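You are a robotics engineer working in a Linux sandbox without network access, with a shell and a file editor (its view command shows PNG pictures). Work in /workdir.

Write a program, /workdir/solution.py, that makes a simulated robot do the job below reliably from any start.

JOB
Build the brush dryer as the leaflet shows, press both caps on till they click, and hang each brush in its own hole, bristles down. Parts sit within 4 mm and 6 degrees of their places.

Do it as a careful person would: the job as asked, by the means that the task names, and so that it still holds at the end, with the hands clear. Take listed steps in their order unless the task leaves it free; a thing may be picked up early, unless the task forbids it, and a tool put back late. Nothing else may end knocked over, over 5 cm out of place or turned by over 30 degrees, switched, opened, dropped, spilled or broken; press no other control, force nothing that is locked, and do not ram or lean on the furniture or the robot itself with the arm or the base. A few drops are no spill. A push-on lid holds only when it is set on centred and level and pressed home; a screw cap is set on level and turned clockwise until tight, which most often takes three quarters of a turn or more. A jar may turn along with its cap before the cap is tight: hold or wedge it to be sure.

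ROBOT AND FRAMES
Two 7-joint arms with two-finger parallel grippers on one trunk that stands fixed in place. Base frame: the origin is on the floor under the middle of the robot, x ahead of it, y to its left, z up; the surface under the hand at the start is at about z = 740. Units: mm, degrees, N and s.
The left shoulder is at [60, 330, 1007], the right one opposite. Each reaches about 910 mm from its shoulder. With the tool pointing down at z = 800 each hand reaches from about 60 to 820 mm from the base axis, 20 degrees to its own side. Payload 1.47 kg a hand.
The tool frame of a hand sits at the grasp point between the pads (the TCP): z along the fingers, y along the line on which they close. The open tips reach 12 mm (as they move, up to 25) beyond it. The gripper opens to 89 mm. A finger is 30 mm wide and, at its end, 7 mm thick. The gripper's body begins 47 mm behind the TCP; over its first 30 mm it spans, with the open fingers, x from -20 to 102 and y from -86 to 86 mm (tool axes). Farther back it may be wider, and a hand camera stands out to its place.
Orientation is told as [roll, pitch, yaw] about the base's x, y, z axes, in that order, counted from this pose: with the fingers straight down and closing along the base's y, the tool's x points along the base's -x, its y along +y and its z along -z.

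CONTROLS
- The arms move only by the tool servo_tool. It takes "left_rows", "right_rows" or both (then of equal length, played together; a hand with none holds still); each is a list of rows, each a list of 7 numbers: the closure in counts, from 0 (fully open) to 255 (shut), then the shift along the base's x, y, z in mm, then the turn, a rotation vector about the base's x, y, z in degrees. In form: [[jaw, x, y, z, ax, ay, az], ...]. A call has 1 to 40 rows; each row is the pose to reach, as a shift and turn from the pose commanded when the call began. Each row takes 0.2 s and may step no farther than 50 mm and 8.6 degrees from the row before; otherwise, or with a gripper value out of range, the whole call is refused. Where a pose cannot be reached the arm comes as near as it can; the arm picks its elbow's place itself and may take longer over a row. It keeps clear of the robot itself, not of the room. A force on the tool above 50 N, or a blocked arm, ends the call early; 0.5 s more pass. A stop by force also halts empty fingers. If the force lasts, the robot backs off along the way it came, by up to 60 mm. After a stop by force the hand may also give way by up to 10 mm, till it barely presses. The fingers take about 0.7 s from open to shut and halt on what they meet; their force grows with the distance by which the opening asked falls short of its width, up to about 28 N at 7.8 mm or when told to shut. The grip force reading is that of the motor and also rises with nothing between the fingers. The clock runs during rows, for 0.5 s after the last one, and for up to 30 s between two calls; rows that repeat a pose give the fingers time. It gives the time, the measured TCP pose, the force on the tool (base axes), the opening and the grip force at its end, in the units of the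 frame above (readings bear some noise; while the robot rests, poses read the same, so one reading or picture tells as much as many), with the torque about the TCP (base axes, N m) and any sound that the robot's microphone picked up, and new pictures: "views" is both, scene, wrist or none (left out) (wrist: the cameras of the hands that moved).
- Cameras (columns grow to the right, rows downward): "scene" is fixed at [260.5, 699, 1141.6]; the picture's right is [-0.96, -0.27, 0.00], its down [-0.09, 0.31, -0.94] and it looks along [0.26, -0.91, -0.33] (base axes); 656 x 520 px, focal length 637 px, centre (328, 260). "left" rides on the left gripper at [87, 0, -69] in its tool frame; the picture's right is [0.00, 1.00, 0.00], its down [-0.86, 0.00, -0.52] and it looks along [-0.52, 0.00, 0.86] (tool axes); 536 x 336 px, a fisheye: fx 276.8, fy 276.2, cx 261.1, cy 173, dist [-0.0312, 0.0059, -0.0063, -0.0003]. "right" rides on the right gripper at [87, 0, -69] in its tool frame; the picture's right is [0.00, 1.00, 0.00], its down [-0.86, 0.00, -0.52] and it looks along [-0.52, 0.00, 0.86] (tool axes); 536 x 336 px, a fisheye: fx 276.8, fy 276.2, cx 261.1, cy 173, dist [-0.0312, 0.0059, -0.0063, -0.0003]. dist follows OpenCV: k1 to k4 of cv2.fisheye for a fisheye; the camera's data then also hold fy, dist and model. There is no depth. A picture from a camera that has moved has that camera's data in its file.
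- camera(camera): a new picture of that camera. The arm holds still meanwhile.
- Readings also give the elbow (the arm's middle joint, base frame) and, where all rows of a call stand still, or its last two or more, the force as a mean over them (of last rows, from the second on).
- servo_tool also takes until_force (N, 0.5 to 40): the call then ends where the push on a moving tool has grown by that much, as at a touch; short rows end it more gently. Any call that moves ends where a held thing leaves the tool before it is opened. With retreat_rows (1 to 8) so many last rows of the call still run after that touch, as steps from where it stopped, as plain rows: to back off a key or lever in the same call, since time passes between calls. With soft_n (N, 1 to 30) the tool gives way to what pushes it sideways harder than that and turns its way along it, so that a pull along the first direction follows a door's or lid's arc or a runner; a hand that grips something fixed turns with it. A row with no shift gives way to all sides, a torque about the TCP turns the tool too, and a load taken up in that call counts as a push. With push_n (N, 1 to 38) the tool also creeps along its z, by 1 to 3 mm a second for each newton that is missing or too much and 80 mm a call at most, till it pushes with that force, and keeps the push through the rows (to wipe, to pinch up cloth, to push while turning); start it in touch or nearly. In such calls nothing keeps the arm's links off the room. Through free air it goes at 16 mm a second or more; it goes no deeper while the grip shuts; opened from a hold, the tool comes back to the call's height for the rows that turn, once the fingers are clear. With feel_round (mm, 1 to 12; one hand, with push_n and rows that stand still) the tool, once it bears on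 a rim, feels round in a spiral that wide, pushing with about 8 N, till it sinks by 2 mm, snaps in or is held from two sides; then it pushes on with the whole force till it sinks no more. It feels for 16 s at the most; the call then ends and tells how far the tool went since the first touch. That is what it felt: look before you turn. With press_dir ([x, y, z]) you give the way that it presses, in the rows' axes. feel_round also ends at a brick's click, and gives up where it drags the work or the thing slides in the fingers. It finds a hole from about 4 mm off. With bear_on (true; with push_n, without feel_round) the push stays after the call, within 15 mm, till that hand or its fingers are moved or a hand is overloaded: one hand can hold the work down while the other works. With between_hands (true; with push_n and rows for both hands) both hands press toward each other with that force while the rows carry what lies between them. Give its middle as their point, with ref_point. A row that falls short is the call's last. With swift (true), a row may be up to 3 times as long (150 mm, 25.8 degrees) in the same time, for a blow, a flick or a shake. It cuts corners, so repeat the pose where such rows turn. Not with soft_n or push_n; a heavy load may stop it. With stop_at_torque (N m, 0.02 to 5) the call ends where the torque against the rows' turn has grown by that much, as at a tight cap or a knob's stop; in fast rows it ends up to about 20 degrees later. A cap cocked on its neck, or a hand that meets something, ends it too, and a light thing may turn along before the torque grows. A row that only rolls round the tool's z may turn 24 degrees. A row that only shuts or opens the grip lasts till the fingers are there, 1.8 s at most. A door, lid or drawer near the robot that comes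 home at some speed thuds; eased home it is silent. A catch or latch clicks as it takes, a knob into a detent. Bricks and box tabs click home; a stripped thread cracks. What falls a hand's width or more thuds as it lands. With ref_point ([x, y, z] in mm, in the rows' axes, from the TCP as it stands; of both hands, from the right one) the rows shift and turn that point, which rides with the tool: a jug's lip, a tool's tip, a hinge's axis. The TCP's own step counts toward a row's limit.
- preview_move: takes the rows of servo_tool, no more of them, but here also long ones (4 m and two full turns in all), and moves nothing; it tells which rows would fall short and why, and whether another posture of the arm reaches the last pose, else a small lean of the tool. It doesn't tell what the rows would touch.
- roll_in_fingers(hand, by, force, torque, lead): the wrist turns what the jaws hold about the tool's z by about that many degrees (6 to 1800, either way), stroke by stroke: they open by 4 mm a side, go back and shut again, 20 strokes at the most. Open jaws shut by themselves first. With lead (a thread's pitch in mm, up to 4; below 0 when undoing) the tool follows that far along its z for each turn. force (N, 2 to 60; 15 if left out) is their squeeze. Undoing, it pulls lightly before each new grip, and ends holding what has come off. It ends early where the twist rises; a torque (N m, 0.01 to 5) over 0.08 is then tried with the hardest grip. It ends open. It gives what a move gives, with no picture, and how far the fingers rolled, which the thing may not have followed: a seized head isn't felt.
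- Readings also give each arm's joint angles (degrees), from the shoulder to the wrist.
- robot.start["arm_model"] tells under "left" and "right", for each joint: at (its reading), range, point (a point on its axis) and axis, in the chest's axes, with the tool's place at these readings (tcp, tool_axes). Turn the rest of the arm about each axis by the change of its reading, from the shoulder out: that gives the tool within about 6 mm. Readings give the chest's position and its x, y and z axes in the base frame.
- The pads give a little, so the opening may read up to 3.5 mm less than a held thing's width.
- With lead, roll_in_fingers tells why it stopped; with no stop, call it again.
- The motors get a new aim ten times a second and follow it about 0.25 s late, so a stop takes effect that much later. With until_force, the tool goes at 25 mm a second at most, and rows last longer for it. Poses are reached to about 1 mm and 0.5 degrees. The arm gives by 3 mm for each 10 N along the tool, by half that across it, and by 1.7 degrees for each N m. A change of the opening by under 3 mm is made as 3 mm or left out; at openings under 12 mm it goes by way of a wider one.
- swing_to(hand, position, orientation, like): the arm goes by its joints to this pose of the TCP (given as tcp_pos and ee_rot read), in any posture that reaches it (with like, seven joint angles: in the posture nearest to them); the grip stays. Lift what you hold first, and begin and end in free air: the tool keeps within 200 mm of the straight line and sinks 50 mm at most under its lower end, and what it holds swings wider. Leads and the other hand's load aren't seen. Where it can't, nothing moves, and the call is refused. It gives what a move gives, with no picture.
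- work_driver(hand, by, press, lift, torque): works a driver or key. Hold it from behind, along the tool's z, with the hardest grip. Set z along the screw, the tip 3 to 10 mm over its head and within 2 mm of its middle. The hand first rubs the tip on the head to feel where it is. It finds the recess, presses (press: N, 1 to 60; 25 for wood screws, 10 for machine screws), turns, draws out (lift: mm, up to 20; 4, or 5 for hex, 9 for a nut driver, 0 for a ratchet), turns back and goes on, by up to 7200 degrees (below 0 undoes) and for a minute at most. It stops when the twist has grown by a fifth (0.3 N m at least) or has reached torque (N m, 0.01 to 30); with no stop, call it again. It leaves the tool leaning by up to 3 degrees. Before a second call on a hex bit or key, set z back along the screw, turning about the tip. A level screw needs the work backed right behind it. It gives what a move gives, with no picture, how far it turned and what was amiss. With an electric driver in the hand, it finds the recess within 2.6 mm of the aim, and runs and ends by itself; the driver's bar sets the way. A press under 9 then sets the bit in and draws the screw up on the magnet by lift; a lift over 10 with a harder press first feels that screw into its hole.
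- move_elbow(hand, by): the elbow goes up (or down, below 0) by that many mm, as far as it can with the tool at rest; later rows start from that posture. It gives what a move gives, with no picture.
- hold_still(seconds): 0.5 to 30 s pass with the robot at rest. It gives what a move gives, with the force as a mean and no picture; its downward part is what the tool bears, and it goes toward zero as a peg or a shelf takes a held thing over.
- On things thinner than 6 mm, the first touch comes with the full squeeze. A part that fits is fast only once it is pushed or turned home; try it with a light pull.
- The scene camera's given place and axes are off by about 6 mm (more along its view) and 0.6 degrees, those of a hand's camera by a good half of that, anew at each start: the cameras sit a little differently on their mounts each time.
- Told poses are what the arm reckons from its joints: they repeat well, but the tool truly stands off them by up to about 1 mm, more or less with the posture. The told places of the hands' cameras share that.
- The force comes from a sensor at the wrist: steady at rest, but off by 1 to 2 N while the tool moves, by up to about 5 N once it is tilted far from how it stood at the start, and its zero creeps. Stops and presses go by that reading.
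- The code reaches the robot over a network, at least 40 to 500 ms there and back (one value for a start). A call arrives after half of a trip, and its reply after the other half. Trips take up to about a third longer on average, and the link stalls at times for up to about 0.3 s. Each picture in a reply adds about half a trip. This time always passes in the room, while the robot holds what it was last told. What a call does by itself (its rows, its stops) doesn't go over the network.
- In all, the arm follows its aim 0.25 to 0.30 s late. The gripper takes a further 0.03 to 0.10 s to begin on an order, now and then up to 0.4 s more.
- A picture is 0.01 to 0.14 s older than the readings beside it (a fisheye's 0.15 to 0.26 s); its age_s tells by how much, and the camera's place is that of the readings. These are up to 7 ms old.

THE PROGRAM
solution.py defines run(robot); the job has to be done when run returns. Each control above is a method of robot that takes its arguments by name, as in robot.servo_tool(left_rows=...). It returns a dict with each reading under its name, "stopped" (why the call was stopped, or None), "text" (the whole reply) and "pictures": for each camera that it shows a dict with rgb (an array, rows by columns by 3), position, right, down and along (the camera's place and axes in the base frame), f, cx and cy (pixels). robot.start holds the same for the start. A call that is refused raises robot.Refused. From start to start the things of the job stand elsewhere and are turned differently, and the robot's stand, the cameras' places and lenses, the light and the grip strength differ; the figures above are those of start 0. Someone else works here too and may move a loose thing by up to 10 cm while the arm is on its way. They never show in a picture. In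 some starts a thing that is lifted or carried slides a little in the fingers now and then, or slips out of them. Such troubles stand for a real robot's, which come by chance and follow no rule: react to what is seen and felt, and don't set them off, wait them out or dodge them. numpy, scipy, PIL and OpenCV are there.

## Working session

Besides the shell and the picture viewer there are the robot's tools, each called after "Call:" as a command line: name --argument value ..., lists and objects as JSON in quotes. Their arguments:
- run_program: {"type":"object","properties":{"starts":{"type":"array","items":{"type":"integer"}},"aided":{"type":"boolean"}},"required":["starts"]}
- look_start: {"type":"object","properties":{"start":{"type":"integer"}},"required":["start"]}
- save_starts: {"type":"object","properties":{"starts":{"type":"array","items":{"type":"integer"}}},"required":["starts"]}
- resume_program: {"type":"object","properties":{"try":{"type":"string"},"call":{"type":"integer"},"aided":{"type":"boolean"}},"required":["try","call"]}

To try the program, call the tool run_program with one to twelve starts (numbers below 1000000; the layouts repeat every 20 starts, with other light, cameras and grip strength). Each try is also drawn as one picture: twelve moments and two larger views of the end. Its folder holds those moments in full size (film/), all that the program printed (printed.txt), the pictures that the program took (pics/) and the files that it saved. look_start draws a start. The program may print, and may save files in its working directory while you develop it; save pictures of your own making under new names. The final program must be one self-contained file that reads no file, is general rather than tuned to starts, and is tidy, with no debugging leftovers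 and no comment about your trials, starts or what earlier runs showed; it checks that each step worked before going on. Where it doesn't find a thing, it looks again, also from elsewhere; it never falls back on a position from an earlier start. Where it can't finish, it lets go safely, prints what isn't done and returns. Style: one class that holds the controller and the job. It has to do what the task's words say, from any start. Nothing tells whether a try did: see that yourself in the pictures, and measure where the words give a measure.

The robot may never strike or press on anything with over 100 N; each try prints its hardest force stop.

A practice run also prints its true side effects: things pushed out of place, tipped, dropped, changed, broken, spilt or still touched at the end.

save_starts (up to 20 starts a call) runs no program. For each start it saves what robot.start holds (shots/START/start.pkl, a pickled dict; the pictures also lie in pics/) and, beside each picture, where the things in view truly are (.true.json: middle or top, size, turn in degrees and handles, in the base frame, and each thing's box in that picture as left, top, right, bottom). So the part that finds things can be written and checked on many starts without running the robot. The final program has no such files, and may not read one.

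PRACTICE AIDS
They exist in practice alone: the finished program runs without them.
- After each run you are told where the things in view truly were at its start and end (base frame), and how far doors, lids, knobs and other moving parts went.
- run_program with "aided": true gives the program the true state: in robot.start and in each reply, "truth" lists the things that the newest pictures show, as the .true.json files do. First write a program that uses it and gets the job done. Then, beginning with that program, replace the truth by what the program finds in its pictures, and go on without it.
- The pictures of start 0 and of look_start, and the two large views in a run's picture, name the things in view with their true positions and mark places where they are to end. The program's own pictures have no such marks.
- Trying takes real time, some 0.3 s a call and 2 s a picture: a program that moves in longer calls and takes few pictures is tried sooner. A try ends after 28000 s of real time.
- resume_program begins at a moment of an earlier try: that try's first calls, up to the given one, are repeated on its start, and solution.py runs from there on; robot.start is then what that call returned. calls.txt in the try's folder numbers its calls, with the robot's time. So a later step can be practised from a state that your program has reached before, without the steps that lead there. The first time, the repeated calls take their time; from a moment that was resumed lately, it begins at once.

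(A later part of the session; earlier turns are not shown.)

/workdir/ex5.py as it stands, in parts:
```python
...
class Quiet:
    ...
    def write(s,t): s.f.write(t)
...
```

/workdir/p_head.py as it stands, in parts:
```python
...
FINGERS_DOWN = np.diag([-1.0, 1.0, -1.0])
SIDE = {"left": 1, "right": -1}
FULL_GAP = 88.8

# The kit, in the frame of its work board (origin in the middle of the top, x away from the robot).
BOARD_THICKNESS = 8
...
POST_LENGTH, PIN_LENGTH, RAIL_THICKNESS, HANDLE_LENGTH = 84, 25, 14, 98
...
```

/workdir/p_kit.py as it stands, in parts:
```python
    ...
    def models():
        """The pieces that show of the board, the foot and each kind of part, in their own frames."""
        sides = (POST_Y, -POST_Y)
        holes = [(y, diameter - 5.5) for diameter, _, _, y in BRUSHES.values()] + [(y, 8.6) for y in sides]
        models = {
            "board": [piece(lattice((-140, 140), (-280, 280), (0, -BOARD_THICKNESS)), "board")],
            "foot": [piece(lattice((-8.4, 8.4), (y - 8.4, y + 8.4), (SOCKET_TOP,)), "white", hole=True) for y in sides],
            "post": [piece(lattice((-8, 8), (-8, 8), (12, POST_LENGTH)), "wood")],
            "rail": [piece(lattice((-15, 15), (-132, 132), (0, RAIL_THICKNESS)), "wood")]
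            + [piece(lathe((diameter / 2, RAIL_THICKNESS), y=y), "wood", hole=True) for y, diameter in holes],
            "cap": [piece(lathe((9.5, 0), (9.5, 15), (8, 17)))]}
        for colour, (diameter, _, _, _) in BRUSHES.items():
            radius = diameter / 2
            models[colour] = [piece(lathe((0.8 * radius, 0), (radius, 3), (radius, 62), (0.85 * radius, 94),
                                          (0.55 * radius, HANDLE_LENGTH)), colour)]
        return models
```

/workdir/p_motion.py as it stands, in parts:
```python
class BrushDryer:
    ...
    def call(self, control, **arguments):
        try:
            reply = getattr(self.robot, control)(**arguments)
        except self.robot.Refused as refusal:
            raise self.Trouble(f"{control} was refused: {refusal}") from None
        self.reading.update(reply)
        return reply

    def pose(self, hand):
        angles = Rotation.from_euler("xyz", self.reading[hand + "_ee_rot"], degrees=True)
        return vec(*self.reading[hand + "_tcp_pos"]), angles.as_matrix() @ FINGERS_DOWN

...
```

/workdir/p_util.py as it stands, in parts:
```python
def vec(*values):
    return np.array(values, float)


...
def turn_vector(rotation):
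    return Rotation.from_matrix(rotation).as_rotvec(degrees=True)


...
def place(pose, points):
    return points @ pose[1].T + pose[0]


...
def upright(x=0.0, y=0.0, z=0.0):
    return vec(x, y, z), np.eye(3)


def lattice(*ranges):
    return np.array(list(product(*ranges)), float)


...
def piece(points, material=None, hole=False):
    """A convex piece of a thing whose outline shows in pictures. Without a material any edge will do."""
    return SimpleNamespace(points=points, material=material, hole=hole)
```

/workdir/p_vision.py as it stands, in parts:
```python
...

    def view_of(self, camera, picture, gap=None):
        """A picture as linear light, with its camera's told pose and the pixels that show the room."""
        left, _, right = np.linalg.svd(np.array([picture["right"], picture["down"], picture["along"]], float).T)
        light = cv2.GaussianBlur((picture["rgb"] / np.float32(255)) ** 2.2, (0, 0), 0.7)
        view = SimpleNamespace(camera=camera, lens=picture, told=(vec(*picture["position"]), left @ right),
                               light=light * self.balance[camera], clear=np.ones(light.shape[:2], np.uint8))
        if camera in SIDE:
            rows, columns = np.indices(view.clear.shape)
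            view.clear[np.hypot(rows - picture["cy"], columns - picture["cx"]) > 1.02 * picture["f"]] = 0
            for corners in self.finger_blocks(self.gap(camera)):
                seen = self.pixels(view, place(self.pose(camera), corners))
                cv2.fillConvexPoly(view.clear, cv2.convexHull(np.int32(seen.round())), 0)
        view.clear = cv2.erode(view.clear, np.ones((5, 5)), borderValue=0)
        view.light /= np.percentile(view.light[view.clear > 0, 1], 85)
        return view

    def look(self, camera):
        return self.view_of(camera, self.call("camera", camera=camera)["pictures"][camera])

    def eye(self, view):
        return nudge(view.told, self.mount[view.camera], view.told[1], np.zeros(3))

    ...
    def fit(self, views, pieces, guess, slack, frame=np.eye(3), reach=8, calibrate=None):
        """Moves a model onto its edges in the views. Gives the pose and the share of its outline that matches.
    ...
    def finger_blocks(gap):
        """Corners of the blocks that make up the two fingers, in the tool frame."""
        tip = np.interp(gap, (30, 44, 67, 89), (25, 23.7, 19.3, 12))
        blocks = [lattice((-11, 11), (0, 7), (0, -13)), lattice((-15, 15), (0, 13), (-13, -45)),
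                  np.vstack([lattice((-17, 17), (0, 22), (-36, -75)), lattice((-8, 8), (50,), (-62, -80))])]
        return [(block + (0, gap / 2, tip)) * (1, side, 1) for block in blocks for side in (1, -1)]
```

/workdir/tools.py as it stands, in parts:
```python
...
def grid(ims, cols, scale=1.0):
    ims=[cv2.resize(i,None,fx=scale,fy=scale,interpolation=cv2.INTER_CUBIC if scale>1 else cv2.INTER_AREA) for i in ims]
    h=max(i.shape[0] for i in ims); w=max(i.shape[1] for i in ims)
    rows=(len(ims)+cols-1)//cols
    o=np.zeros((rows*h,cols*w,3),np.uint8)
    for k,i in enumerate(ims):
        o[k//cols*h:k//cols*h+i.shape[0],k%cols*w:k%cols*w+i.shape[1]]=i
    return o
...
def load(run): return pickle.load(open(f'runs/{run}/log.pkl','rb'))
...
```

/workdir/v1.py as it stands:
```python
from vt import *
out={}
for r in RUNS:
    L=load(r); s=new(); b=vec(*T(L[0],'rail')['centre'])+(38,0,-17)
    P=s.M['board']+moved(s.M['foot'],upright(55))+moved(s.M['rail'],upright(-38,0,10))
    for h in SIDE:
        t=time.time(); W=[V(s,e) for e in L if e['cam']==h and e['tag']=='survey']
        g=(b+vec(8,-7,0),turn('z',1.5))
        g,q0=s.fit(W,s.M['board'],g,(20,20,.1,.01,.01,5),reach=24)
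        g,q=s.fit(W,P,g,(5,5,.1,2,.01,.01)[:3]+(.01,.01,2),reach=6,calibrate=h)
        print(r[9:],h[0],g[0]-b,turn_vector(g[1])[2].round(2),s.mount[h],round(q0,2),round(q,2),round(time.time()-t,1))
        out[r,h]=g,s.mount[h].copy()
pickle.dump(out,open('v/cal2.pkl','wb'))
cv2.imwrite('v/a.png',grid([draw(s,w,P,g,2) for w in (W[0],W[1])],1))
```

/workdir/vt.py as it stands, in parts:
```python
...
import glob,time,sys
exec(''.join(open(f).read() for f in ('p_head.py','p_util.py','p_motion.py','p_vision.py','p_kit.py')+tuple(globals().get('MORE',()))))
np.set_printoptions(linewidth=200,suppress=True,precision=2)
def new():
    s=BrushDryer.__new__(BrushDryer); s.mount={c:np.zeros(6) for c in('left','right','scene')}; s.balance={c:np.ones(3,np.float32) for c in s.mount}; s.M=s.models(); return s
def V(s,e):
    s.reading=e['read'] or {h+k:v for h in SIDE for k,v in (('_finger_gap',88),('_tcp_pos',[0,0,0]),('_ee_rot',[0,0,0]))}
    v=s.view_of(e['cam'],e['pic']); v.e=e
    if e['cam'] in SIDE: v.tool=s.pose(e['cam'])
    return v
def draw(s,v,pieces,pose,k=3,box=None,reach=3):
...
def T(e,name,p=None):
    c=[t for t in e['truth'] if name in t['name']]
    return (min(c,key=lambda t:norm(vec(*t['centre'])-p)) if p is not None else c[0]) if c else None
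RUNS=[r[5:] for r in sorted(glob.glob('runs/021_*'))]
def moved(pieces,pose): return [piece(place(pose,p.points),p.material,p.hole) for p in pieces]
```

View /workdir/v/a.png

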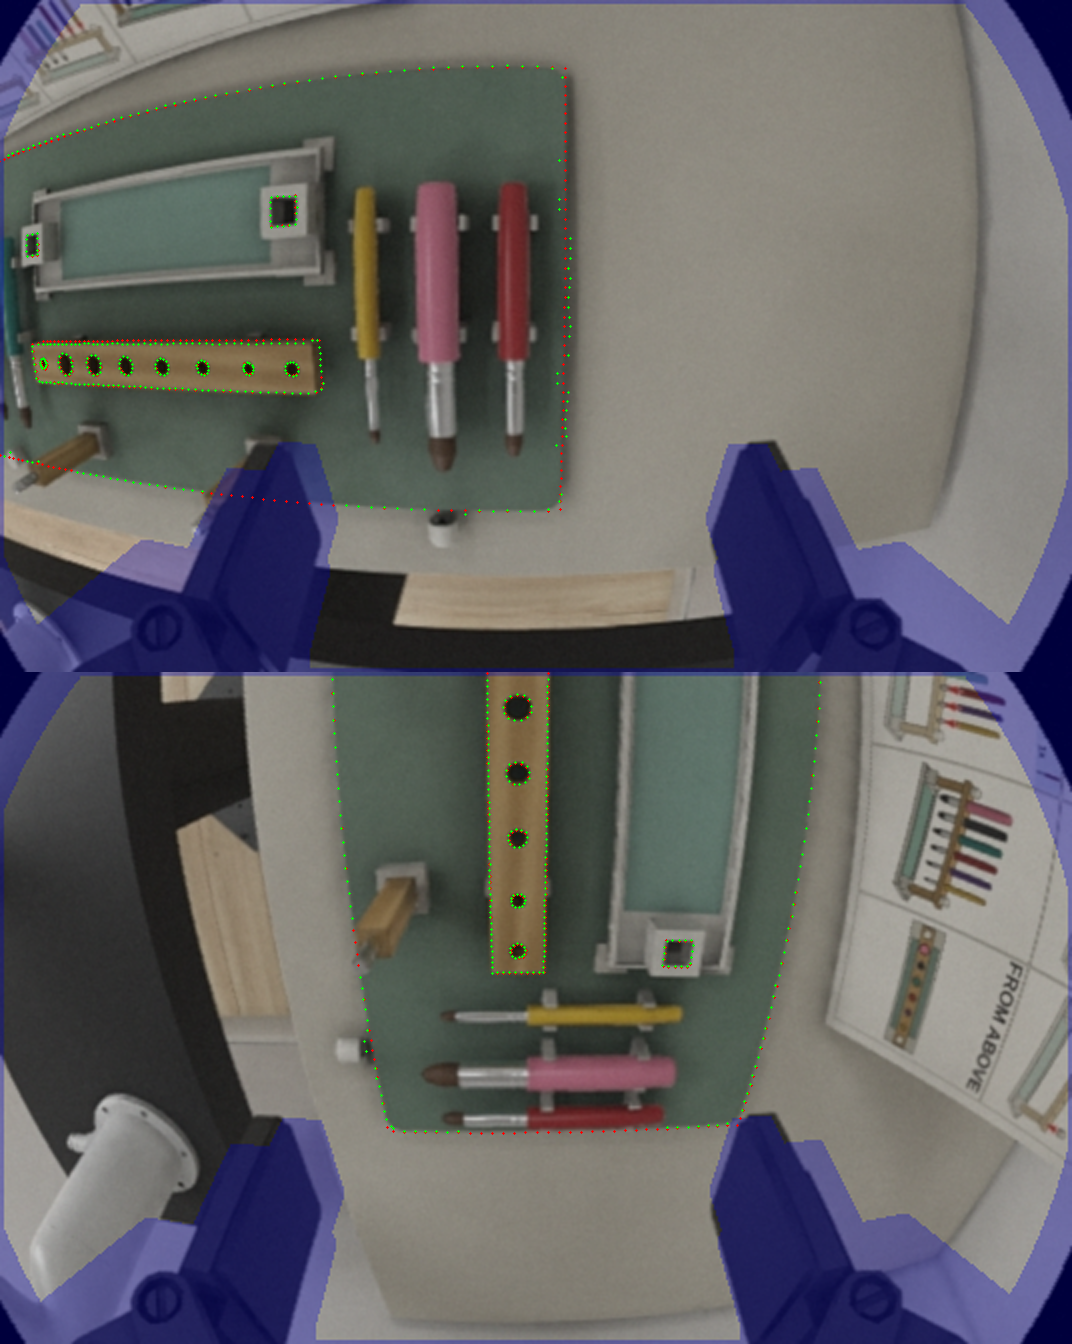

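```bash
cd /workdir && sed -i 's/lattice((-11, 11), (0, 7), (0, -13))/lattice((-10, 16), (0, 8), (0, -13))/; s/lattice((-15, 15), (0, 13), (-13, -45))/lattice((-12, 16), (0, 14), (-13, -45))/' p_vision.py && cat > v2.py <<'E'
from vt import *
C=pickle.load(open('v/cal2.pkl','rb')); ims=[]
FLAT=(4,4,.3,.05,.05,1.5)
for r in RUNS:
    L=load(r); s=new(); b=vec(*T(L[0],'rail')['centre'])+(38,0,-17)
    for h in SIDE: s.mount[h]=C[r,h][1]
    o=[]
    for h,sg in SIDE.items():
        g=lambda tag:[V(s,e) for e in L if e['tag']==tag and e['cam']==h]
        if not g('socket look'): continue
        sock=b+(55,118*sg,26)
        p,q=s.fit(g('socket look'),s.M['foot'],(b+(56,1,0),np.eye(3)),FLAT); e1=place(p,vec(0,118*sg,26))-sock
        t=b+(-104,85*sg,0)
        p,q2=s.fit(g('post look'),s.M['post'],(t+(1,1,0),np.eye(3)),(4,4,.3,.5,.5,3)); e2=place(p,vec(0,0,70))-t-(0,0,70)
        if r[-2:]=='23' and h=='left': ims.append(draw(s,g('post look')[0],s.M['post'],p,3,(400,400)))
        e3=[]
        for tag in ('post gripped','post above'):
            v=g(tag)[0]; G=(v.tool[0]-v.tool[1]@vec(0,0,-74),v.tool[1]@np.diag([1.,-1,-1]))
            p,q3=s.fit([v],s.M['post'],G,(2,.5,.5 if 'grip' in tag else 5,.5,1,.5),v.tool[1]); e3+=[p[0]-G[0],round(q3,2)]
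            if r[-2:]=='23' and h=='left': ims.append(draw(s,v,s.M['post'],p,3,(400,600)))
        p,q4=s.fit(g('post set'),s.M['post'],(b+(55,118*sg,6),np.eye(3)),(3,3,5,2,2,3)); e4=p[0]-b-(55,118*sg,6)
        if r[-2:]=='23' and h=='left': ims.append(draw(s,g('post set')[0],s.M['post'],p,3,(400,400)))
        print(r[9:],h[0],'sock',e1[:2],round(q,2),'post',e2[:2],round(q2,2),'hand',*e3,'set',e4,round(q4,2))
cv2.imwrite('v/a.png',grid(ims,4))
E
python3 v2.py
```

```text
20 l sock [ 1.83 -1.6 ] 1.0 post [ 0.67 -0.85] 0.81 hand [ 0.48 -0.88 -0.03] 0.65 [ 1.14 -1.03  0.33] 0.61 set [-0.84 -0.05  0.17] 0.88
20 r sock [0.38 0.66] 0.88 post [-1.55  1.37] 0.82 hand [-1.73  0.63  0.1 ] 0.67 [-0.07  0.63  0.13] 0.55 set [-4.17  1.27 -0.53] 0.84
21 l sock [ 0.21 -0.13] 1.0 post [ 1.1  -1.16] 0.82 hand [ 1.9  -0.21 -0.07] 0.63 [  0.2   -0.12 -10.41] 0.98 set [-2.09  0.07 -0.58] 0.83
21 r sock [-0.14 -1.21] 0.94 post [ 0.26 -0.67] 0.84 hand [-4.31 -0.57  0.17] 0.62 [ -1.88  -0.91 -12.57] 0.98 set [-2.27 -0.83 -0.  ] 0.86
23 l sock [0.24 0.74] 1.0 post [1.1  0.84] 0.85 hand [-3.4   0.18  0.14] 0.61 [-0.26  0.92  0.87] 0.57 set [-1.8   0.8   0.47] 0.84
23 r sock [ 2.38 -0.62] 0.92 post [ 3.31 -0.5 ] 0.77 hand [ 3.24 -0.03 -0.11] 0.71 [ 0.85 -0.7   0.16] 0.56 set [-0.79 -0.21 -1.2 ] 0.81
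24 l sock [ 0.63 -1.23] 0.96 post [ 0.89 -0.64] 0.77 hand [ 1.53  0.03 -0.01] 0.66 [0.22 0.12 2.45] 0.56 set [-2.06  0.16 -0.13] 0.82
24 r sock [-0.32  1.7 ] 0.9 post [0.47 1.31] 0.81 hand [ 0.88  1.46 -0.  ] 0.65 [ 1.14  1.36 -7.51] 0.74 set [-3.07  1.24 -0.43] 0.88
26 l sock [0.86 1.04] 1.0 post [0.46 0.68] 0.69 hand [-2.29  0.54  0.16] 0.54 [ 0.95 -0.55  0.12] 0.56 set [-0.88  0.78 -0.27] 0.88
26 r sock [ 0.42 -0.11] 0.9 post [ 1.52 -0.64] 0.8 hand [-3.57 -0.92  0.13] 0.47 [ 0.26 -1.05  0.23] 0.55 set [-2.54 -0.29  0.3 ] 0.84
27 l sock [-0.03 -0.1 ] 1.0 post [0.37 0.06] 0.84 hand [ 0.93  0.82 -0.02] 0.57 [ -1.73   0.06 -12.57] 1.0 set [-2.56  0.45  0.02] 0.84
27 r sock [-1.07 -0.26] 0.94 post [ 0.53 -0.7 ] 0.83 hand [ 0.06 -0.44 -0.01] 0.65 [ -1.41  -0.97 -11.54] 1.0 set [-4.5  -1.68 -2.03] 0.88
28 l sock [-0.37 -0.13] 1.0 post [-0.48 -0.19] 0.7 hand [-1.71  0.21  0.06] 0.56 [ 2.36 -0.14 -5.66] 0.75 set [-2.41  0.9   0.55] 0.7
28 r sock [-0.87 -0.47] 0.96 post [-1.23 -0.38] 0.74 hand [-1.32  0.25  0.11] 0.57 [ 1.86 -0.2  -7.36] 0.78 set [-2.77  0.03  0.25] 0.85
29 l sock [-0.18 -0.19] 1.0 post [-0.19 -0.66] 0.76 hand [-0.13 -0.36 -0.03] 0.64 [ -2.38  -0.34 -12.07] 1.0 set [-2.72 -0.2  -0.12] 0.86
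29 r sock [-0.81  0.  ] 0.89 post [-0.85 -0.09] 0.67 hand [-4.47 -0.34  0.21] 0.55 [ 0.78  0.   -7.69] 0.77 set [-1.65  1.31  1.34] 0.88
30 l sock [-1.51  0.17] 0.77 post [-0.09  0.32] 0.81 hand [-3.53  0.74  0.26] 0.62 [ 0.46  0.12 -5.65] 0.73 set [-3.3   0.71  1.4 ] 0.85
30 r sock [-1.49  1.33] 0.94 post [-0.54  1.47] 0.83 hand [-0.31  0.96  0.01] 0.62 [ -1.72   0.63 -10.01] 0.98 set [-2.85  1.65  1.1 ] 0.86
33 l sock [-1.43 -0.81] 1.0 post [-0.04 -0.91] 0.8 hand [-0.86 -0.97 -0.02] 0.73 [ -2.29  -0.81 -12.02] 0.98 set [-3.66 -0.84  0.44] 0.86
33 r sock [-1.81  1.68] 0.92 post [-0.69  0.69] 0.82 hand [-5.57  0.09  0.24] 0.48 [-1.28  0.09 -9.31] 1.0 set [-3.74  1.7   1.72] 0.88
37 l sock [ 0.11 -0.84] 1.0 post [ 1.24 -0.76] 0.83 hand [ 1.05  0.01 -0.04] 0.7 [ 0.46 -1.09  0.35] 0.57 set [-2.44 -1.23  0.12] 0.82
37 r sock [-1.3   1.39] 0.98 post [-0.01  1.23] 0.81 hand [-0.17  1.27 -0.02] 0.69 [-1.48  1.02 -9.42] 1.0 set [-3.23  1.79  0.6 ] 0.84
38 l sock [ 0.1  -0.26] 1.0 post [ 1.6  -0.31] 0.8 hand [ 1.07 -0.4  -0.02] 0.68 [-0.41 -0.77  4.04] 0.59 set [-3.14 -0.26  0.21] 0.84
38 r sock [-1.3  0.1] 0.91 post [ 0.66 -0.08] 0.89 hand [-1.12 -0.29 -0.02] 0.68 [-0.33 -0.18 -7.5 ] 0.78 set [-3.21  0.82  0.95] 0.81
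```

View /workdir/v/a.png

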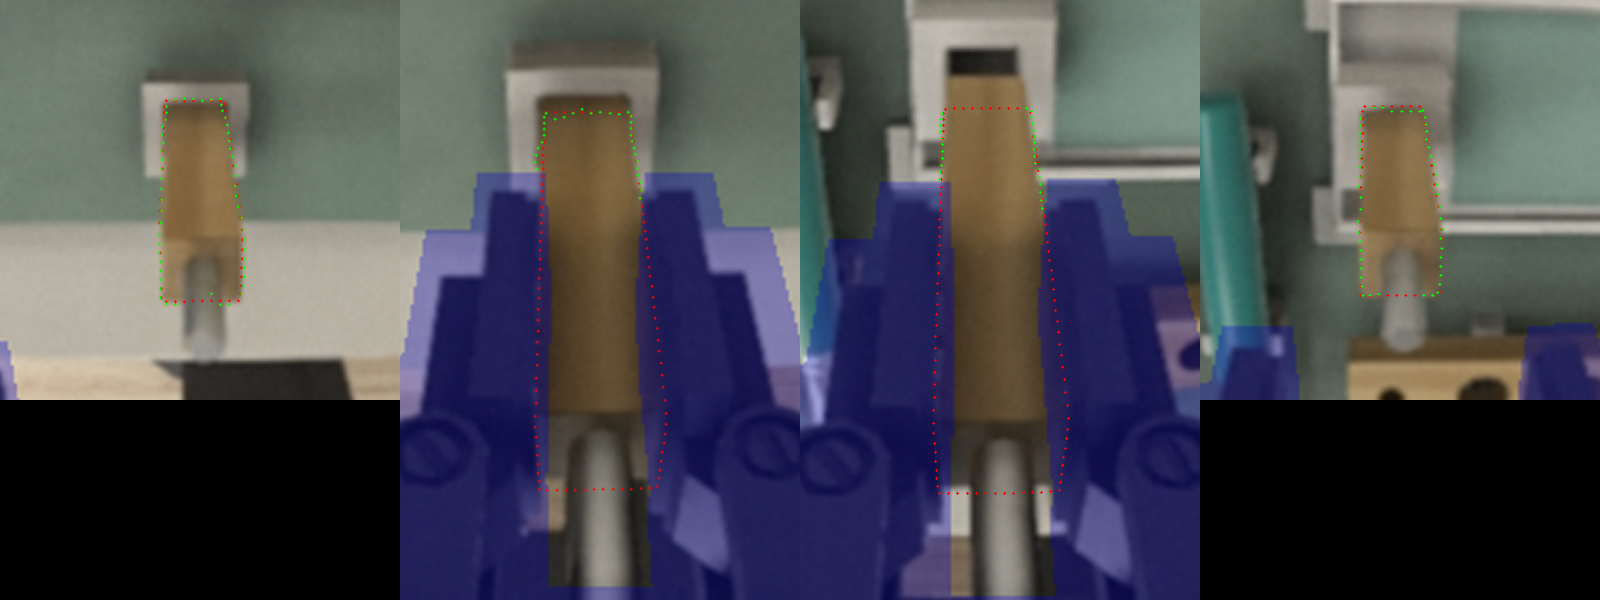

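```bash
cd /workdir && cat > v3.py <<'E'
from vt import *
C=pickle.load(open('v/cal2.pkl','rb')); ims=[]
for r,h in (('021_start20','left'),('021_start24','right'),('021_start30','right'),('021_start37','right'),('021_start23','right'),('021_start28','left')):
    L=load(r); s=new(); b=vec(*T(L[0],'rail')['centre'])+(38,0,-17)
    P=s.M['board']+moved(s.M['foot'],upright(55))+moved(s.M['rail'],upright(-38,0,10))
    s.mount[h]=C[r,h][1]; print(r,h,s.mount[h])
    for e in L:
        if e['cam']==h and e['tag'] in('survey','socket look','post look','rail high','rail look'):
            v=V(s,e); cam=place(v.tool,vec(87,0,-69))
            g,q=s.fit([v],P,C[r,h][0],(9,9,9,2,2,2),reach=4)
            print('  ',e['tag'].ljust(12),'lag',v.told[0]-cam,g[0]-b,turn_vector(g[1]),round(q,2),np.round(e['read'][h+'_joint angles']))
E
python3 v3.py
```

```text
021_start20 left [ 1.35 -0.13 -3.14  0.11 -0.08 -0.09]
   survey       lag [-0.92 -0.74 -2.29] [-0.   -1.59  0.22] [-0.01 -0.48 -0.28] 0.82 [ 20. -15.  -1. 137. -10.  40.  26.]
   survey       lag [-0.28 -0.2  -2.  ] [ 0.92 -0.08 -0.64] [ 0.17 -0.4  -0.34] 0.91 [ 32.  10.   6. 102.  -1.  69. -52.]
   survey       lag [-0.78 -0.67 -2.25] [ 0.41 -0.22 -1.2 ] [ 0.19 -0.17 -0.34] 0.88 [ 37.  12.  -0. 108.   0.  60.  37.]
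   survey       lag [ 0.24 -0.52 -1.75] [ 0.75  0.5  -0.49] [-0.04 -0.15 -0.33] 0.91 [ 38.   9.  -2. 102.   0.  69. 127.]
   survey       lag [-0.44 -0.34 -1.98] [ 0.58 -0.49  0.13] [ 0.01 -0.26 -0.17] 0.91 [ 42.   7.   7. 112. -27.  46.  65.]
   socket look  lag [-0.18 -0.33 -1.65] [ 2.34 -1.31  1.14] [-0.05 -0.45 -0.26] 0.89 [27. 27.  1. 99. -1. 54. 28.]
   post look    lag [-0.08 -0.35 -1.95] [ 0.64 -1.74 -0.64] [-0.05 -0.16 -0.29] 0.92 [ 34.   3.   6. 124.  -1.  52.  41.]
021_start24 right [ 0.8  -0.02 -1.4  -0.25  0.02 -0.36]
   survey       lag [-1.15  1.08  1.01] [-0.19  2.5   0.22] [ 0.07 -0.2   0.01] 0.72 [  4. -30.   0. 150.  -2.  41.   6.]
   survey       lag [-0.67  0.88  0.95] [0.05 1.75 0.18] [ 0.03 -0.4  -0.08] 0.91 [ 29. -10.   0. 124.   0.  66. -61.]
   survey       lag [-0.84  1.15  1.2 ] [-0.25  1.58 -0.13] [-0.11 -0.18 -0.  ] 0.9 [ 22.  -7.   7. 131.   1.  56.  28.]
   survey       lag [-0.3  1.2  0.8] [-0.03  1.48 -0.82] [ 0.   -0.02 -0.  ] 0.93 [ 28. -10.   1. 124.   0.  66. 119.]
   survey       lag [-0.96  0.83  0.88] [-0.49  0.92 -0.7 ] [-0.25 -0.04  0.12] 0.89 [ 41. -14.   1. 136. -25.  42.  59.]
   socket look  lag [-0.88  1.4   0.65] [-0.04  1.75 -0.  ] [-0.21 -0.13  0.12] 0.82 [ 12.  12.   7. 122.  -2.  47.  20.]
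   post look    lag [-0.76  0.83  0.5 ] [-0.86  1.14 -1.09] [-0.16  0.09 -0.04] 0.96 [ 18. -17.  14. 146.   5.  51.  28.]
   rail high    lag [-0.4   0.56  1.1 ] [-0.7   0.56 -0.28] [-0.1  -0.25 -0.2 ] 0.93 [ 42.   1.  -6. 122.  -0.  57. -53.]
   rail look    lag [-0.85  0.56  0.2 ] [-1.01  0.91 -0.87] [-0.17 -0.2  -0.08] 0.93 [ 42.   8.  -5. 128.   1.  44. -54.]
021_start30 right [-0.74 -2.45 -3.32 -0.37  0.47 -0.23]
   survey       lag [-1.18  1.26  0.31] [-1.08  1.75  0.47] [-0.08 -0.37  0.3 ] 0.74 [  9.  -8.   1. 131.  -5.  38.  13.]
   survey       lag [-0.3   0.18  0.75] [-1.17  1.54 -0.38] [0.13 0.1  0.12] 0.92 [ 26.  12.   2.  99.  -1.  70. -61.]
   survey       lag [-0.62  1.05  0.55] [-1.06  1.68  0.78] [ 0.07 -0.19  0.31] 0.91 [ 29.  14.  -0. 106.   0.  60.  28.]
   survey       lag [-0.35  1.22  0.65] [-1.28  2.15 -0.19] [-0.09 -0.05  0.28] 0.9 [ 30.  11.  -2.  99.   0.  70. 118.]
   survey       lag [-0.89  1.08  0.5 ] [-1.23  1.85 -0.38] [ 0.   -0.05  0.12] 0.88 [ 33.   6.   6. 114. -25.  42.  55.]
   socket look  lag [-0.8   0.92  0.6 ] [-1.24  1.13  1.14] [ 0.11 -0.23  0.24] 0.83 [20. 31.  0. 92. -0. 57. 20.]
   post look    lag [-0.58  1.12  1.05] [-1.99  2.    0.14] [0.07 0.09 0.3 ] 0.96 [ 26.   4.   4. 123.  -0.  52.  31.]
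   rail high    lag [-0.55  0.64  0.76] [-0.23  1.43  0.11] [ 0.15 -0.02  0.17] 0.92 [ 35.  21.  -0.  95.  -0.  63. -55.]
   rail look    lag [-1.    0.24  0.66] [-0.37  0.47 -0.15] [0.05 0.03 0.18] 0.92 [ 34.  27.   0. 101.  -0.  52. -55.]
021_start37 right [ 3.21 -0.32 10.67 -0.08  0.27  0.04]
   survey       lag [-1.18  0.44  0.61] [-1.19  1.81  0.78] [-0.01 -0.11  0.15] 0.75 [ 12. -28.   0. 148.  -7.  41.  17.]
   survey       lag [-1.   0.6  0.9] [-1.31  1.91 -0.2 ] [-0.07 -0.19  0.05] 0.92 [ 35.  -5.  -0. 118.  -0.  66. -56.]
   survey       lag [-0.98  1.6   0.95] [-1.5   2.37 -0.15] [-0.01  0.08  0.22] 0.92 [ 31.  -2.   3. 126.   0.  56.  35.]
   survey       lag [-1.06  0.92  0.45] [-1.37  2.02 -0.23] [ 0.12 -0.1   0.11] 0.94 [ 28.  -5.   7. 119.   1.  66. 124.]
   survey       lag [-1.29  0.32  0.1 ] [-1.48  1.61 -0.14] [-0.07 -0.12  0.07] 0.91 [ 44.  -7.   3. 129. -26.  44.  64.]
   socket look  lag [-1.8  0.6  0.5] [-1.09  1.35  0.89] [ 0.02 -0.12  0.19] 0.77 [ 23.  15.   1. 117.  -0.  48.  24.]
   post look    lag [-0.68  1.08  0.65] [-1.29  1.73 -0.46] [0.   0.04 0.18] 0.96 [ 30. -11.   8. 140.   2.  50.  37.]
   rail high    lag [-0.93  0.6   1.  ] [-1.15  1.89 -0.04] [-0.03 -0.16  0.05] 0.95 [ 38.   6.   4. 116.  -0.  58. -48.]
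   rail look    lag [-0.98  0.4   0.7 ] [-1.21  1.59 -0.34] [-0.04 -0.07  0.06] 0.96 [ 38.  13.   4. 121.  -1.  45. -48.]
021_start23 right [-0.7  -1.3  -0.68 -0.08 -0.12  0.26]
   survey       lag [ 0.11 -0.92  0.5 ] [ 2.28 -0.95  0.99] [-0.23 -0.21  0.09] 0.82 [ 10.  -9.   0. 131.  -6.  38.  14.]
   survey       lag [ 1.18 -1.04  0.8 ] [ 2.26 -0.63 -0.73] [-0.18 -0.36 -0.04] 0.93 [ 26.  12.   2.  99.  -1.  70. -61.]
   survey       lag [ 0.56 -0.48  0.9 ] [ 1.91 -0.46 -0.26] [-0.07 -0.04  0.09] 0.92 [ 28.  14.   1. 106.   0.  61.  28.]
   survey       lag [ 1.31 -0.08  0.55] [ 2.2   0.07 -0.36] [ 0.25 -0.2   0.04] 0.93 [ 30.  11.  -1.  99.   0.  69. 118.]
   survey       lag [ 0.97 -1.02  0.57] [ 2.57 -0.1   0.37] [-0.07  0.01 -0.01] 0.86 [ 33.   6.   7. 114. -24.  42.  55.]
   socket look  lag [ 1.02 -0.82  0.85] [ 2.83 -0.67  0.86] [-0.02 -0.13  0.09] 0.67 [20. 31.  1. 92. -0. 56. 20.]
   post look    lag [1.04 0.13 1.  ] [ 2.03 -0.35 -1.13] [-0.12  0.07  0.11] 0.96 [ 26.   4.   5. 123.  -1.  52.  31.]
   rail high    lag [ 1.02 -0.7   0.5 ] [ 2.2  -0.16 -0.58] [-0.25 -0.36  0.02] 0.93 [ 34.  21.   1.  96.  -1.  63. -55.]
   rail look    lag [ 0.9 -0.7  1.1] [1.94 0.06 0.06] [-0.31 -0.29  0.03] 0.98 [ 35.  27.  -1. 101.   0.  52. -55.]
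021_start28 left [-0.35  2.47  0.23 -0.1   0.03 -0.03]
   survey       lag [-0.65  0.22 -1.19] [-0.54 -0.11  0.16] [-0.07 -0.3   0.02] 0.83 [ 20. -15.  -0. 137. -11.  40.  26.]
   survey       lag [ 0.1   0.44 -1.9 ] [-0.18 -0.2  -0.6 ] [-0.03 -0.21 -0.03] 0.91 [ 32.  10.   6. 101.  -1.  69. -52.]
   survey       lag [-0.54 -0.45 -0.8 ] [-0.19 -0.46 -0.14] [-0.09 -0.15 -0.  ] 0.88 [ 37.  12.  -0. 108.   0.  60.  37.]
   survey       lag [-0.08 -0.6  -1.5 ] [-0.27 -0.1  -0.54] [ 0.02 -0.11 -0.11] 0.92 [ 38.   9.  -0. 102.   0.  69. 127.]
   survey       lag [-0.34  0.37 -1.38] [-0.77 -0.   -0.03] [-0.04 -0.23  0.01] 0.87 [ 48.   7.   0. 113. -26.  46.  64.]
   socket look  lag [-0.8  -0.44 -2.4 ] [ 0.17 -0.07  0.76] [ 0.12 -0.16 -0.14] 0.77 [26. 27.  1. 99. -0. 54. 28.]
   post look    lag [-0.18 -0.74 -2.05] [-0.02 -0.62 -0.15] [-0.07 -0.21  0.01] 0.92 [ 34.   3.   6. 125.  -0.  52.  41.]
```

```bash
cd /workdir && cat > v3.py <<'E'
from vt import *
Rm=None
for r in RUNS[:8]:
    L=load(r); s=new()
    for h in SIDE:
        A=[];B=[];W=[];Z=[]
        for e in L:
            if e['cam']==h and e['read']:
                v=V(s,e); A.append(v.told[0]-place(v.tool,vec(87,0,-69))); B.append(v.tool[1].T@v.told[1]); W.append(v.tool[1]); Z.append(v.tool[1][2,2]>-.5)
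        A=np.array(A); W=np.array(W); Z=np.array(Z); m=Rotation.from_matrix(B).mean().as_matrix()
        D=np.array([w@turn_vector(b@m.T) for w,b in zip(W,B)])
        X=np.concatenate([np.hstack([np.eye(3),w]) for w in W]); c=np.linalg.lstsq(X,A.ravel(),rcond=None)[0]; res=(A.ravel()-X@c).reshape(-1,3)
        print(r[9:],h[0],'base',c[:3],'tool',c[3:],'res',res.std(0),'rot sd',D.std(0),'level',D[Z].mean(0))
print(m, np.degrees(np.arctan2(m[0,2],m[2,2])))
for st in range(4):
    S=pickle.load(open(f'shots/{st}/start.pkl','rb'))
    for h in SIDE: print(st,h,S['pictures'][h]['position']-(vec(*S[h+'_tcp_pos'])+FINGERS_DOWN@vec(87,0,-69)),S['pictures'][h]['along'])
E
python3 v3.py; grep -n "def pic" -A4 d_base.py; head -c 1500 runs/021_start20/calls.txt
```

```text
20 l base [-0.14 -0.26 -2.16] tool [-0.28  0.16 -0.31] res [0.2  0.19 0.26] rot sd [0.03 0.04 0.04] level [ 0.02 -0.01 -0.04]
20 r base [-1.08  0.19  0.44] tool [-0.35 -0.09 -0.36] res [0.19 0.16 0.22] rot sd [0.03 0.04 0.05] level [ 0.01  0.01 -0.03]
21 l base [ 0.3  -0.03 -1.71] tool [-0.37  0.12 -0.32] res [0.22 0.25 0.32] rot sd [0.05 0.05 0.04] level [-0.01  0.02  0.02]
21 r base [-0.53 -0.76  0.36] tool [-0.35  0.12 -0.31] res [0.22 0.22 0.33] rot sd [0.03 0.04 0.04] level [-0.01 -0.01  0.  ]
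23 l base [ 0.17  0.6  -2.03] tool [-0.34  0.13 -0.16] res [0.25 0.34 0.28] rot sd [0.05 0.05 0.05] level [0.07 0.02 0.01]
23 r base [ 1.1  -0.51  0.61] tool [-0.38 -0.04 -0.26] res [0.27 0.24 0.37] rot sd [0.04 0.05 0.06] level [ 0.06  0.02 -0.  ]
24 l base [-0.37 -0.29 -2.21] tool [-0.37 -0.12 -0.27] res [0.17 0.19 0.24] rot sd [0.03 0.04 0.04] level [0.02 0.01 0.04]
24 r base [-0.47  1.11  0.5 ] tool [-0.35 -0.02 -0.33] res [0.2  0.18 0.31] rot sd [0.03 0.05 0.04] level [ 0.03 -0.    0.04]
26 l base [ 0.51  0.23 -1.84] tool [-0.42  0.08 -0.25] res [0.24 0.35 0.27] rot sd [0.09 0.05 0.07] level [-0.02  0.03  0.07]
26 r base [ 0.22 -1.    0.46] tool [-0.33  0.1  -0.21] res [0.32 0.22 0.19] rot sd [0.04 0.04 0.06] level [-0.01  0.02  0.01]
27 l base [ 0.22 -0.2  -1.47] tool [-1.79 -0.04  2.17] res [0.19 0.15 0.3 ] rot sd [0.03 0.04 0.05] level [ 0.03 -0.01  0.02]
27 r base [-0.46 -0.71  0.32] tool [-0.32 -0.02 -0.33] res [0.17 0.17 0.24] rot sd [0.04 0.04 0.04] level [ 0.03 -0.    0.02]
28 l base [-0.17 -0.23 -1.57] tool [-0.29  0.04 -0.14] res [0.26 0.3  0.32] rot sd [0.04 0.05 0.06] level [-0.01  0.01  0.01]
28 r base [-0.84  0.26  0.43] tool [-0.26 -0.03 -0.24] res [0.29 0.31 0.4 ] rot sd [0.04 0.06 0.06] level [-0.02  0.01 -0.03]
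29 l base [-0.07 -0.32 -1.6 ] tool [-0.33 -0.03 -0.22] res [0.24 0.23 0.33] rot sd [0.05 0.04 0.06] level [0.02 0.02 0.08]
29 r base [-0.91  0.08  0.35] tool [-0.29 -0.02 -0.33] res [0.22 0.24 0.23] rot sd [0.04 0.04 0.05] level [0.02 0.   0.06]
[[ 0.   -0.86 -0.52]
 [ 1.    0.    0.  ]
 [-0.   -0.52  0.86]] -31.141545046863495
0 left [ 0.   0.1 -1.4] [ 0.52 -0.   -0.86]
0 right [0.  0.9 0.3] [ 0.52  0.   -0.86]
1 left [ 0.6 -0.7 -1.6] [ 0.52  0.   -0.86]
1 right [-0.8 -0.2  0.8] [ 0.52  0.   -0.86]
2 left [ 0.7  0.  -1.5] [ 0.52  0.   -0.86]
2 right [ 0.1 -0.7  0.7] [ 0.52  0.   -0.86]
3 left [-0.2 -0.5 -1.7] [ 0.52  0.   -0.86]
3 right [-0.7  0.8  0.9] [ 0.52 -0.   -0.86]
17:    def pic(s,h,tag=''):
18-        r=s.robot.camera(camera=h)
19-        s.log.append(dict(tag=tag,cam=h,pic=r['pictures'][h],read={k:v for k,v in s.reading.items() if k not in('pictures','arm_model','truth')},truth=r.get('truth')))
20-        return r
21-    def near(s,r,name,p):
1 2.4 s swing_to
2 4.6 s swing_to
3 6.9 s swing_to
4 9.1 s swing_to
5 10.5 s swing_to
6 10.5 s camera
7 12.3 s swing_to
8 13.9 s swing_to
9 13.9 s camera
10 16.5 s swing_to
11 16.6 s camera
12 19.2 s swing_to
13 19.2 s camera
14 21.3 s swing_to
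15 21.4 s camera
16 22.7 s swing_to
17 24.7 s swing_to
18 25.9 s swing_to
19 27.4 s swing_to
20 27.4 s camera
21 28.9 s swing_to
22 30.4 s swing_to
23 30.5 s camera
24 33.1 s swing_to
25 33.1 s camera
26 35.7 s swing_to
27 35.8 s camera
28 37.8 s swing_to
29 37.9 s camera
30 39.0 s swing_to
31 40.4 s swing_to
32 41.8 s swing_to
33 43.6 s servo_tool
34 45.6 s swing_to
35 47.7 s swing_to
36 48.7 s servo_tool
37 48.8 s camera
38 49.6 s servo_tool
39 51.3 s servo_tool
40 51.4 s camera
41 52.9 s servo_tool
42 54.7 s servo_tool
43 54.8 s camera
44 56.0 s servo_tool
45 57.6 s servo_tool
46 57.7 s camera
47 58.5 s servo_tool
48 62.3 s servo_tool
49 63.7 s servo_tool
50 65.5 s servo_tool
51 65.6 s camera
52 66.9 s swing_to
53 68.9 s swing_to
54 70.1 s servo_tool
55 71.3 s swing_to
56 72.5 s swing_to
57 73.7 s servo_tool
58 73.7 s camera
59 74.6 s servo_tool
60 76.2 s servo_tool
61 76.2 s camera
62 77.6 s servo_tool
63 79.4 s servo_tool
64 79.5 s camera
65 80.7 s servo_tool
66 82.3 s servo_tool
67 82.4 s camera
68 83.2 s servo_tool
69 87.0 s servo_tool
70 88.4 s servo_tool
71 89.4 s servo_tool
72 89.4 s camera
73 90.7 s swing_to
74 92.6 s swing_to
75 94.4 s servo_tool
76 95.7 s swing_to
77 96.9 s swing_to
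78 98.8 s swing_to
79 98.9 s camera
80 1
```

```bash
cd /workdir
python3 - <<'E'
s=open('p_vision.py').read()
s=s.replace('''        if camera in SIDE:
            rows, columns''','''        if camera in SIDE:
            view.told = place(self.pose(camera), CAMERA_ON_HAND), view.told[1]
            rows, columns''').replace("def view_of(self, camera, picture, gap=None)","def view_of(self, camera, picture)")
s=s.replace('''        return self.view_of(camera, self.call(''','''        self.call("hold_still", seconds=0.5)
        return self.view_of(camera, self.call(''')
open('p_vision.py','w').write(s)
s=open('p_head.py').read()
s=s.replace("FULL_GAP = 88.8\n","FULL_GAP = 88.8\nCAMERA_ON_HAND = np.array([87.0, 0.0, -69.0])\n")
open('p_head.py','w').write(s)
s=open('p_kit.py').read()
s=s.replace('''            "post": [piece(lattice((-8, 8), (-8, 8), (12, POST_LENGTH)), "wood")],''','''            "post": [piece(lattice((-8, 8), (-8, 8), (0, POST_LENGTH)), "wood")],''')
open('p_kit.py','w').write(s)
s=open('vt.py').read()
s+='''def sunk(pieces,d): return [piece(np.maximum(p.points,(-999,-999,d)),p.material,p.hole) for p in pieces]
'''
open('vt.py','w').write(s)
s=open('v2.py').read()
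s=s.replace("g('post look'),s.M['post']","g('post look'),sunk(s.M['post'],12)").replace("g('post set'),s.M['post']","g('post set'),sunk(s.M['post'],20)")
s=s.replace("s.fit([v],s.M['post'],G,(2,.5,.5 if 'grip' in tag else 5,.5,1,.5),v.tool[1])","s.fit([v],s.M['post'],G,(1,1,.5,.5,.5,.5) if 'grip' in tag else (1,1,5,.5,.5,.5),v.tool[1])")
open('v2.py','w').write(s)
s=open('v1.py').read()
s=s.replace("(5,5,.1,2,.01,.01)[:3]","(5,5,1)")
open('v1.py','w').write(s)
E
python3 v1.py | cut -c1-80; python3 v2.py
```

```text
20 l [ 0.72 -0.03  0.09] -0.36 [ 1.73 -0.97 -1.38 -0.01 -0.13 -0.02] 0.65 0.88 0
20 r [ 0.43  1.77 -0.09] 0.3 [ 0.96 -1.09  2.34 -0.22  0.22  0.19] 0.42 0.85 0.5
21 l [-0.67 -0.47 -0.02] -0.35 [ 3.68 -1.97  1.84  0.11 -0.09  0.36] 0.46 0.8 0.
21 r [ 0.5   0.1  -0.23] 0.01 [-0.32  1.53 -5.55 -0.25 -0.03  0.14] 0.36 0.87 0.
23 l [0.   0.18 0.03] -0.15 [-3.23  0.5  -2.25 -0.4  -0.1   0.6 ] 0.44 0.86 0.5
23 r [0.73 0.37 0.03] 0.19 [-0.86 -0.07 -1.05 -0.   -0.06  0.11] 0.73 0.89 0.5
24 l [-0.34  0.2  -0.32] -0.18 [-0.97  3.09  0.57 -0.08 -0.36  0.03] 0.54 0.75 0
24 r [ 0.28  0.52 -0.31] 0.08 [ 0.61  0.82 -1.92 -0.21  0.04 -0.42] 0.43 0.84 0.
26 l [ 0.19  0.29 -0.22] -0.19 [ 2.49  1.56  4.38 -0.13 -0.3   0.27] 0.42 0.87 0
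26 r [-0.58  0.73  0.07] 0.23 [-1.92 -0.78 -0.07 -0.12  0.17 -0.22] 0.68 0.88 0.
27 l [-0.47 -0.11  0.18] -0.29 [ 2.97  1.45 -8.72 -0.32 -0.65  0.62] 0.33 0.87 0
27 r [-0.34  0.18 -0.16] 0.05 [-1.24 -0.2  -2.26  0.11  0.34  0.1 ] 0.61 0.86 0.
28 l [-0.32 -0.09 -0.22] -0.13 [-0.34  2.2   1.62 -0.12 -0.01  0.06] 0.5 0.86 0.
28 r [-0.13 -0.94 -0.14] 0.06 [-1.07  0.53 -7.63 -0.26 -0.18  0.02] 0.35 0.86 0.
29 l [-0.08 -0.29  0.03] -0.0 [ 0.04  1.37 -2.95 -0.01 -0.28  0.53] 0.5 0.87 0.5
29 r [ 0.04 -0.1   0.06] 0.26 [ 1.25  1.37 -4.49 -0.36 -0.08  0.08] 0.37 0.87 0.
30 l [-1.59  0.29  0.09] -0.32 [ 6.76 -1.61  3.42  0.02 -0.19 -0.09] 0.34 0.83 0
30 r [-0.97  1.02  0.1 ] 0.27 [-0.69 -1.96 -3.82 -0.41  0.46 -0.25] 0.42 0.87 0.
33 l [-1.22 -0.78  0.1 ] -0.08 [ 0.88 -2.17  1.16  0.25 -0.35  0.22] 0.35 0.86 0
33 r [-1.45  0.9   0.2 ] 0.2 [ 0.54 -1.93  3.95 -0.12 -0.06  0.05] 0.46 0.87 0.5
37 l [ 0.03 -0.6   0.06] -0.18 [-0.13 -0.59 -0.58  0.05 -0.19 -0.05] 0.66 0.89 0
37 r [-0.48  1.17  0.07] 0.18 [ 2.78  0.2  10.15 -0.06  0.36  0.01] 0.23 0.87 0.
38 l [-0.14 -0.07 -0.28] -0.11 [-1.6   0.74 -1.74  0.17 -0.37  0.03] 0.45 0.88 0
38 r [-0.39  0.56 -0.12] 0.16 [ 1.14  1.77  3.56 -0.37  0.57 -0.02] 0.39 0.82 0.
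20 l sock [ 1.55 -1.53] 1.0 post [ 0.14 -0.74] 0.78 hand [ 0.07 -0.53  0.  ] 0.44 [ 0.6  -0.98 -0.22] 0.81 set [2.32 0.13 0.59] 0.88
20 r sock [1.83 0.48] 0.81 post [-0.46  1.29] 0.82 hand [ 0.29  0.39 -0.  ] 0.33 [0.36 0.38 0.33] 0.81 set [ 0.27  1.03 -1.41] 0.88
21 l sock [-0.39 -0.24] 1.0 post [ 0.61 -0.58] 0.79 hand [-0.09  0.1  -0.  ] 0.4 [ 0.24 -0.29  0.66] 0.78 set [ 0.77  0.17 -1.17] 0.83
21 r sock [ 0.98 -0.27] 0.91 post [ 1.18 -0.11] 0.86 hand [ 0.28 -0.06  0.  ] 0.37 [ 0.17 -0.42  1.01] 0.76 set [-0.78  0.15 -0.87] 0.89
23 l sock [0.24 0.4 ] 1.0 post [1.21 0.25] 0.85 hand [-0.12 -0.16 -0.  ] 0.36 [0.27 0.23 1.45] 0.78 set [0.06 0.5  0.61] 0.88
23 r sock [0.72 0.18] 0.9 post [ 1.74 -0.65] 0.72 hand [0.03 0.13 0.02] 0.42 [ 0.2  -0.    0.96] 0.77 set [ 1.11  0.03 -1.17] 0.81
24 l sock [-0.8  -0.88] 0.79 post [-0.13  0.05] 0.73 hand [0.25 0.35 0.  ] 0.33 [-0.3   0.03  2.67] 0.76 set [0.63 0.63 0.4 ] 0.82
24 r sock [0.13 0.43] 0.92 post [0.78 0.62] 0.81 hand [ 0.09  0.9  -0.  ] 0.42 [0.29 0.46 1.28] 0.78 set [ 0.49  0.15 -1.15] 0.88
26 l sock [0.5  1.16] 1.0 post [-0.27  0.32] 0.69 hand [-0.2   0.24  0.  ] 0.38 [ 0.42 -0.2   1.67] 0.79 set [1.75 0.58 0.64] 0.88
26 r sock [0.11 0.7 ] 0.83 post [1.04 0.46] 0.8 hand [ 0.4  -0.08 -0.  ] 0.35 [0.1  0.04 1.78] 0.78 set [0.8  1.31 0.19] 0.86
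27 l sock [-0.3   0.28] 1.0 post [-0.1   0.24] 0.86 hand [-0.13  0.95  0.  ] 0.38 [-0.1   0.53  2.94] 0.78 set [0.69 0.85 0.43] 0.84
27 r sock [-0.66  0.44] 0.94 post [ 1.05 -0.04] 0.85 hand [0.06 0.   0.  ] 0.38 [-0.23 -0.3   1.69] 0.77 set [-1.23 -0.78 -2.27] 0.89
28 l sock [-0.71  0.37] 1.0 post [-1.3   0.67] 0.68 hand [-0.28  0.71 -0.  ] 0.32 [ 0.39 -0.08  2.94] 0.75 set [-0.8   1.17  1.1 ] 0.84
28 r sock [-0.21 -1.23] 0.91 post [-0.94 -1.19] 0.76 hand [-0.17 -0.18  0.11] 0.31 [ 0.37 -0.71  1.71] 0.78 set [ 1.25 -0.66 -0.1 ] 0.85
29 l sock [ 0.02 -0.21] 1.0 post [ 0.01 -0.18] 0.76 hand [-0.09 -0.1  -0.  ] 0.36 [-0.17 -0.02  3.05] 0.78 set [0.52 0.02 0.05] 0.89
29 r sock [-0.27  0.45] 0.91 post [-0.1   0.02] 0.71 hand [-0.03 -0.13  0.  ] 0.35 [0.02 0.15 0.94] 0.7 set [-1.18  1.4   0.84] 0.89
30 l sock [-1.18  0.5 ] 0.77 post [0.36 0.6 ] 0.81 hand [-0.18  1.02  0.  ] 0.38 [-0.08  0.63  4.21] 0.77 set [0.46 0.73 1.01] 0.9
30 r sock [-1.05  0.38] 0.94 post [-0.14  0.31] 0.83 hand [0.1  0.11 0.  ] 0.31 [-0.01 -0.24  3.06] 0.76 set [ 0.91  0.64 -0.14] 0.84
33 l sock [-1.34 -0.16] 1.0 post [-0.15 -0.46] 0.82 hand [-0.33 -0.43 -0.  ] 0.41 [-0.46 -0.36  2.09] 0.79 set [-0.27 -0.07 -0.18] 0.86
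33 r sock [-1.15  1.03] 0.9 post [0.09 0.59] 0.74 hand [0.12 0.03 0.  ] 0.3 [-0.1   0.16  2.86] 0.8 set [0.52 0.67 0.6 ] 0.88
37 l sock [0.05 0.22] 1.0 post [ 0.82 -0.13] 0.82 hand [0.11 0.1  0.  ] 0.41 [ 0.2  -0.28  1.84] 0.77 set [ 1.3  -0.07 -0.78] 0.88
37 r sock [0.26 0.98] 0.98 post [0.53 0.34] 0.8 hand [ 0.06  0.23 -0.  ] 0.39 [-0.03  0.32  1.67] 0.8 set [ 0.81  0.96 -0.47] 0.83
38 l sock [-0.26 -0.22] 1.0 post [ 0.68 -0.15] 0.81 hand [ 0.21 -0.08 -0.  ] 0.38 [ 0.07 -0.23  2.58] 0.77 set [0.57 0.19 0.43] 0.84
38 r sock [ 0.23 -0.03] 0.91 post [ 2.  -0.1] 0.85 hand [-0.3  -0.28  0.  ] 0.38 [-0.19 -0.43  2.19] 0.79 set [0.23 0.6  0.44] 0.9
```

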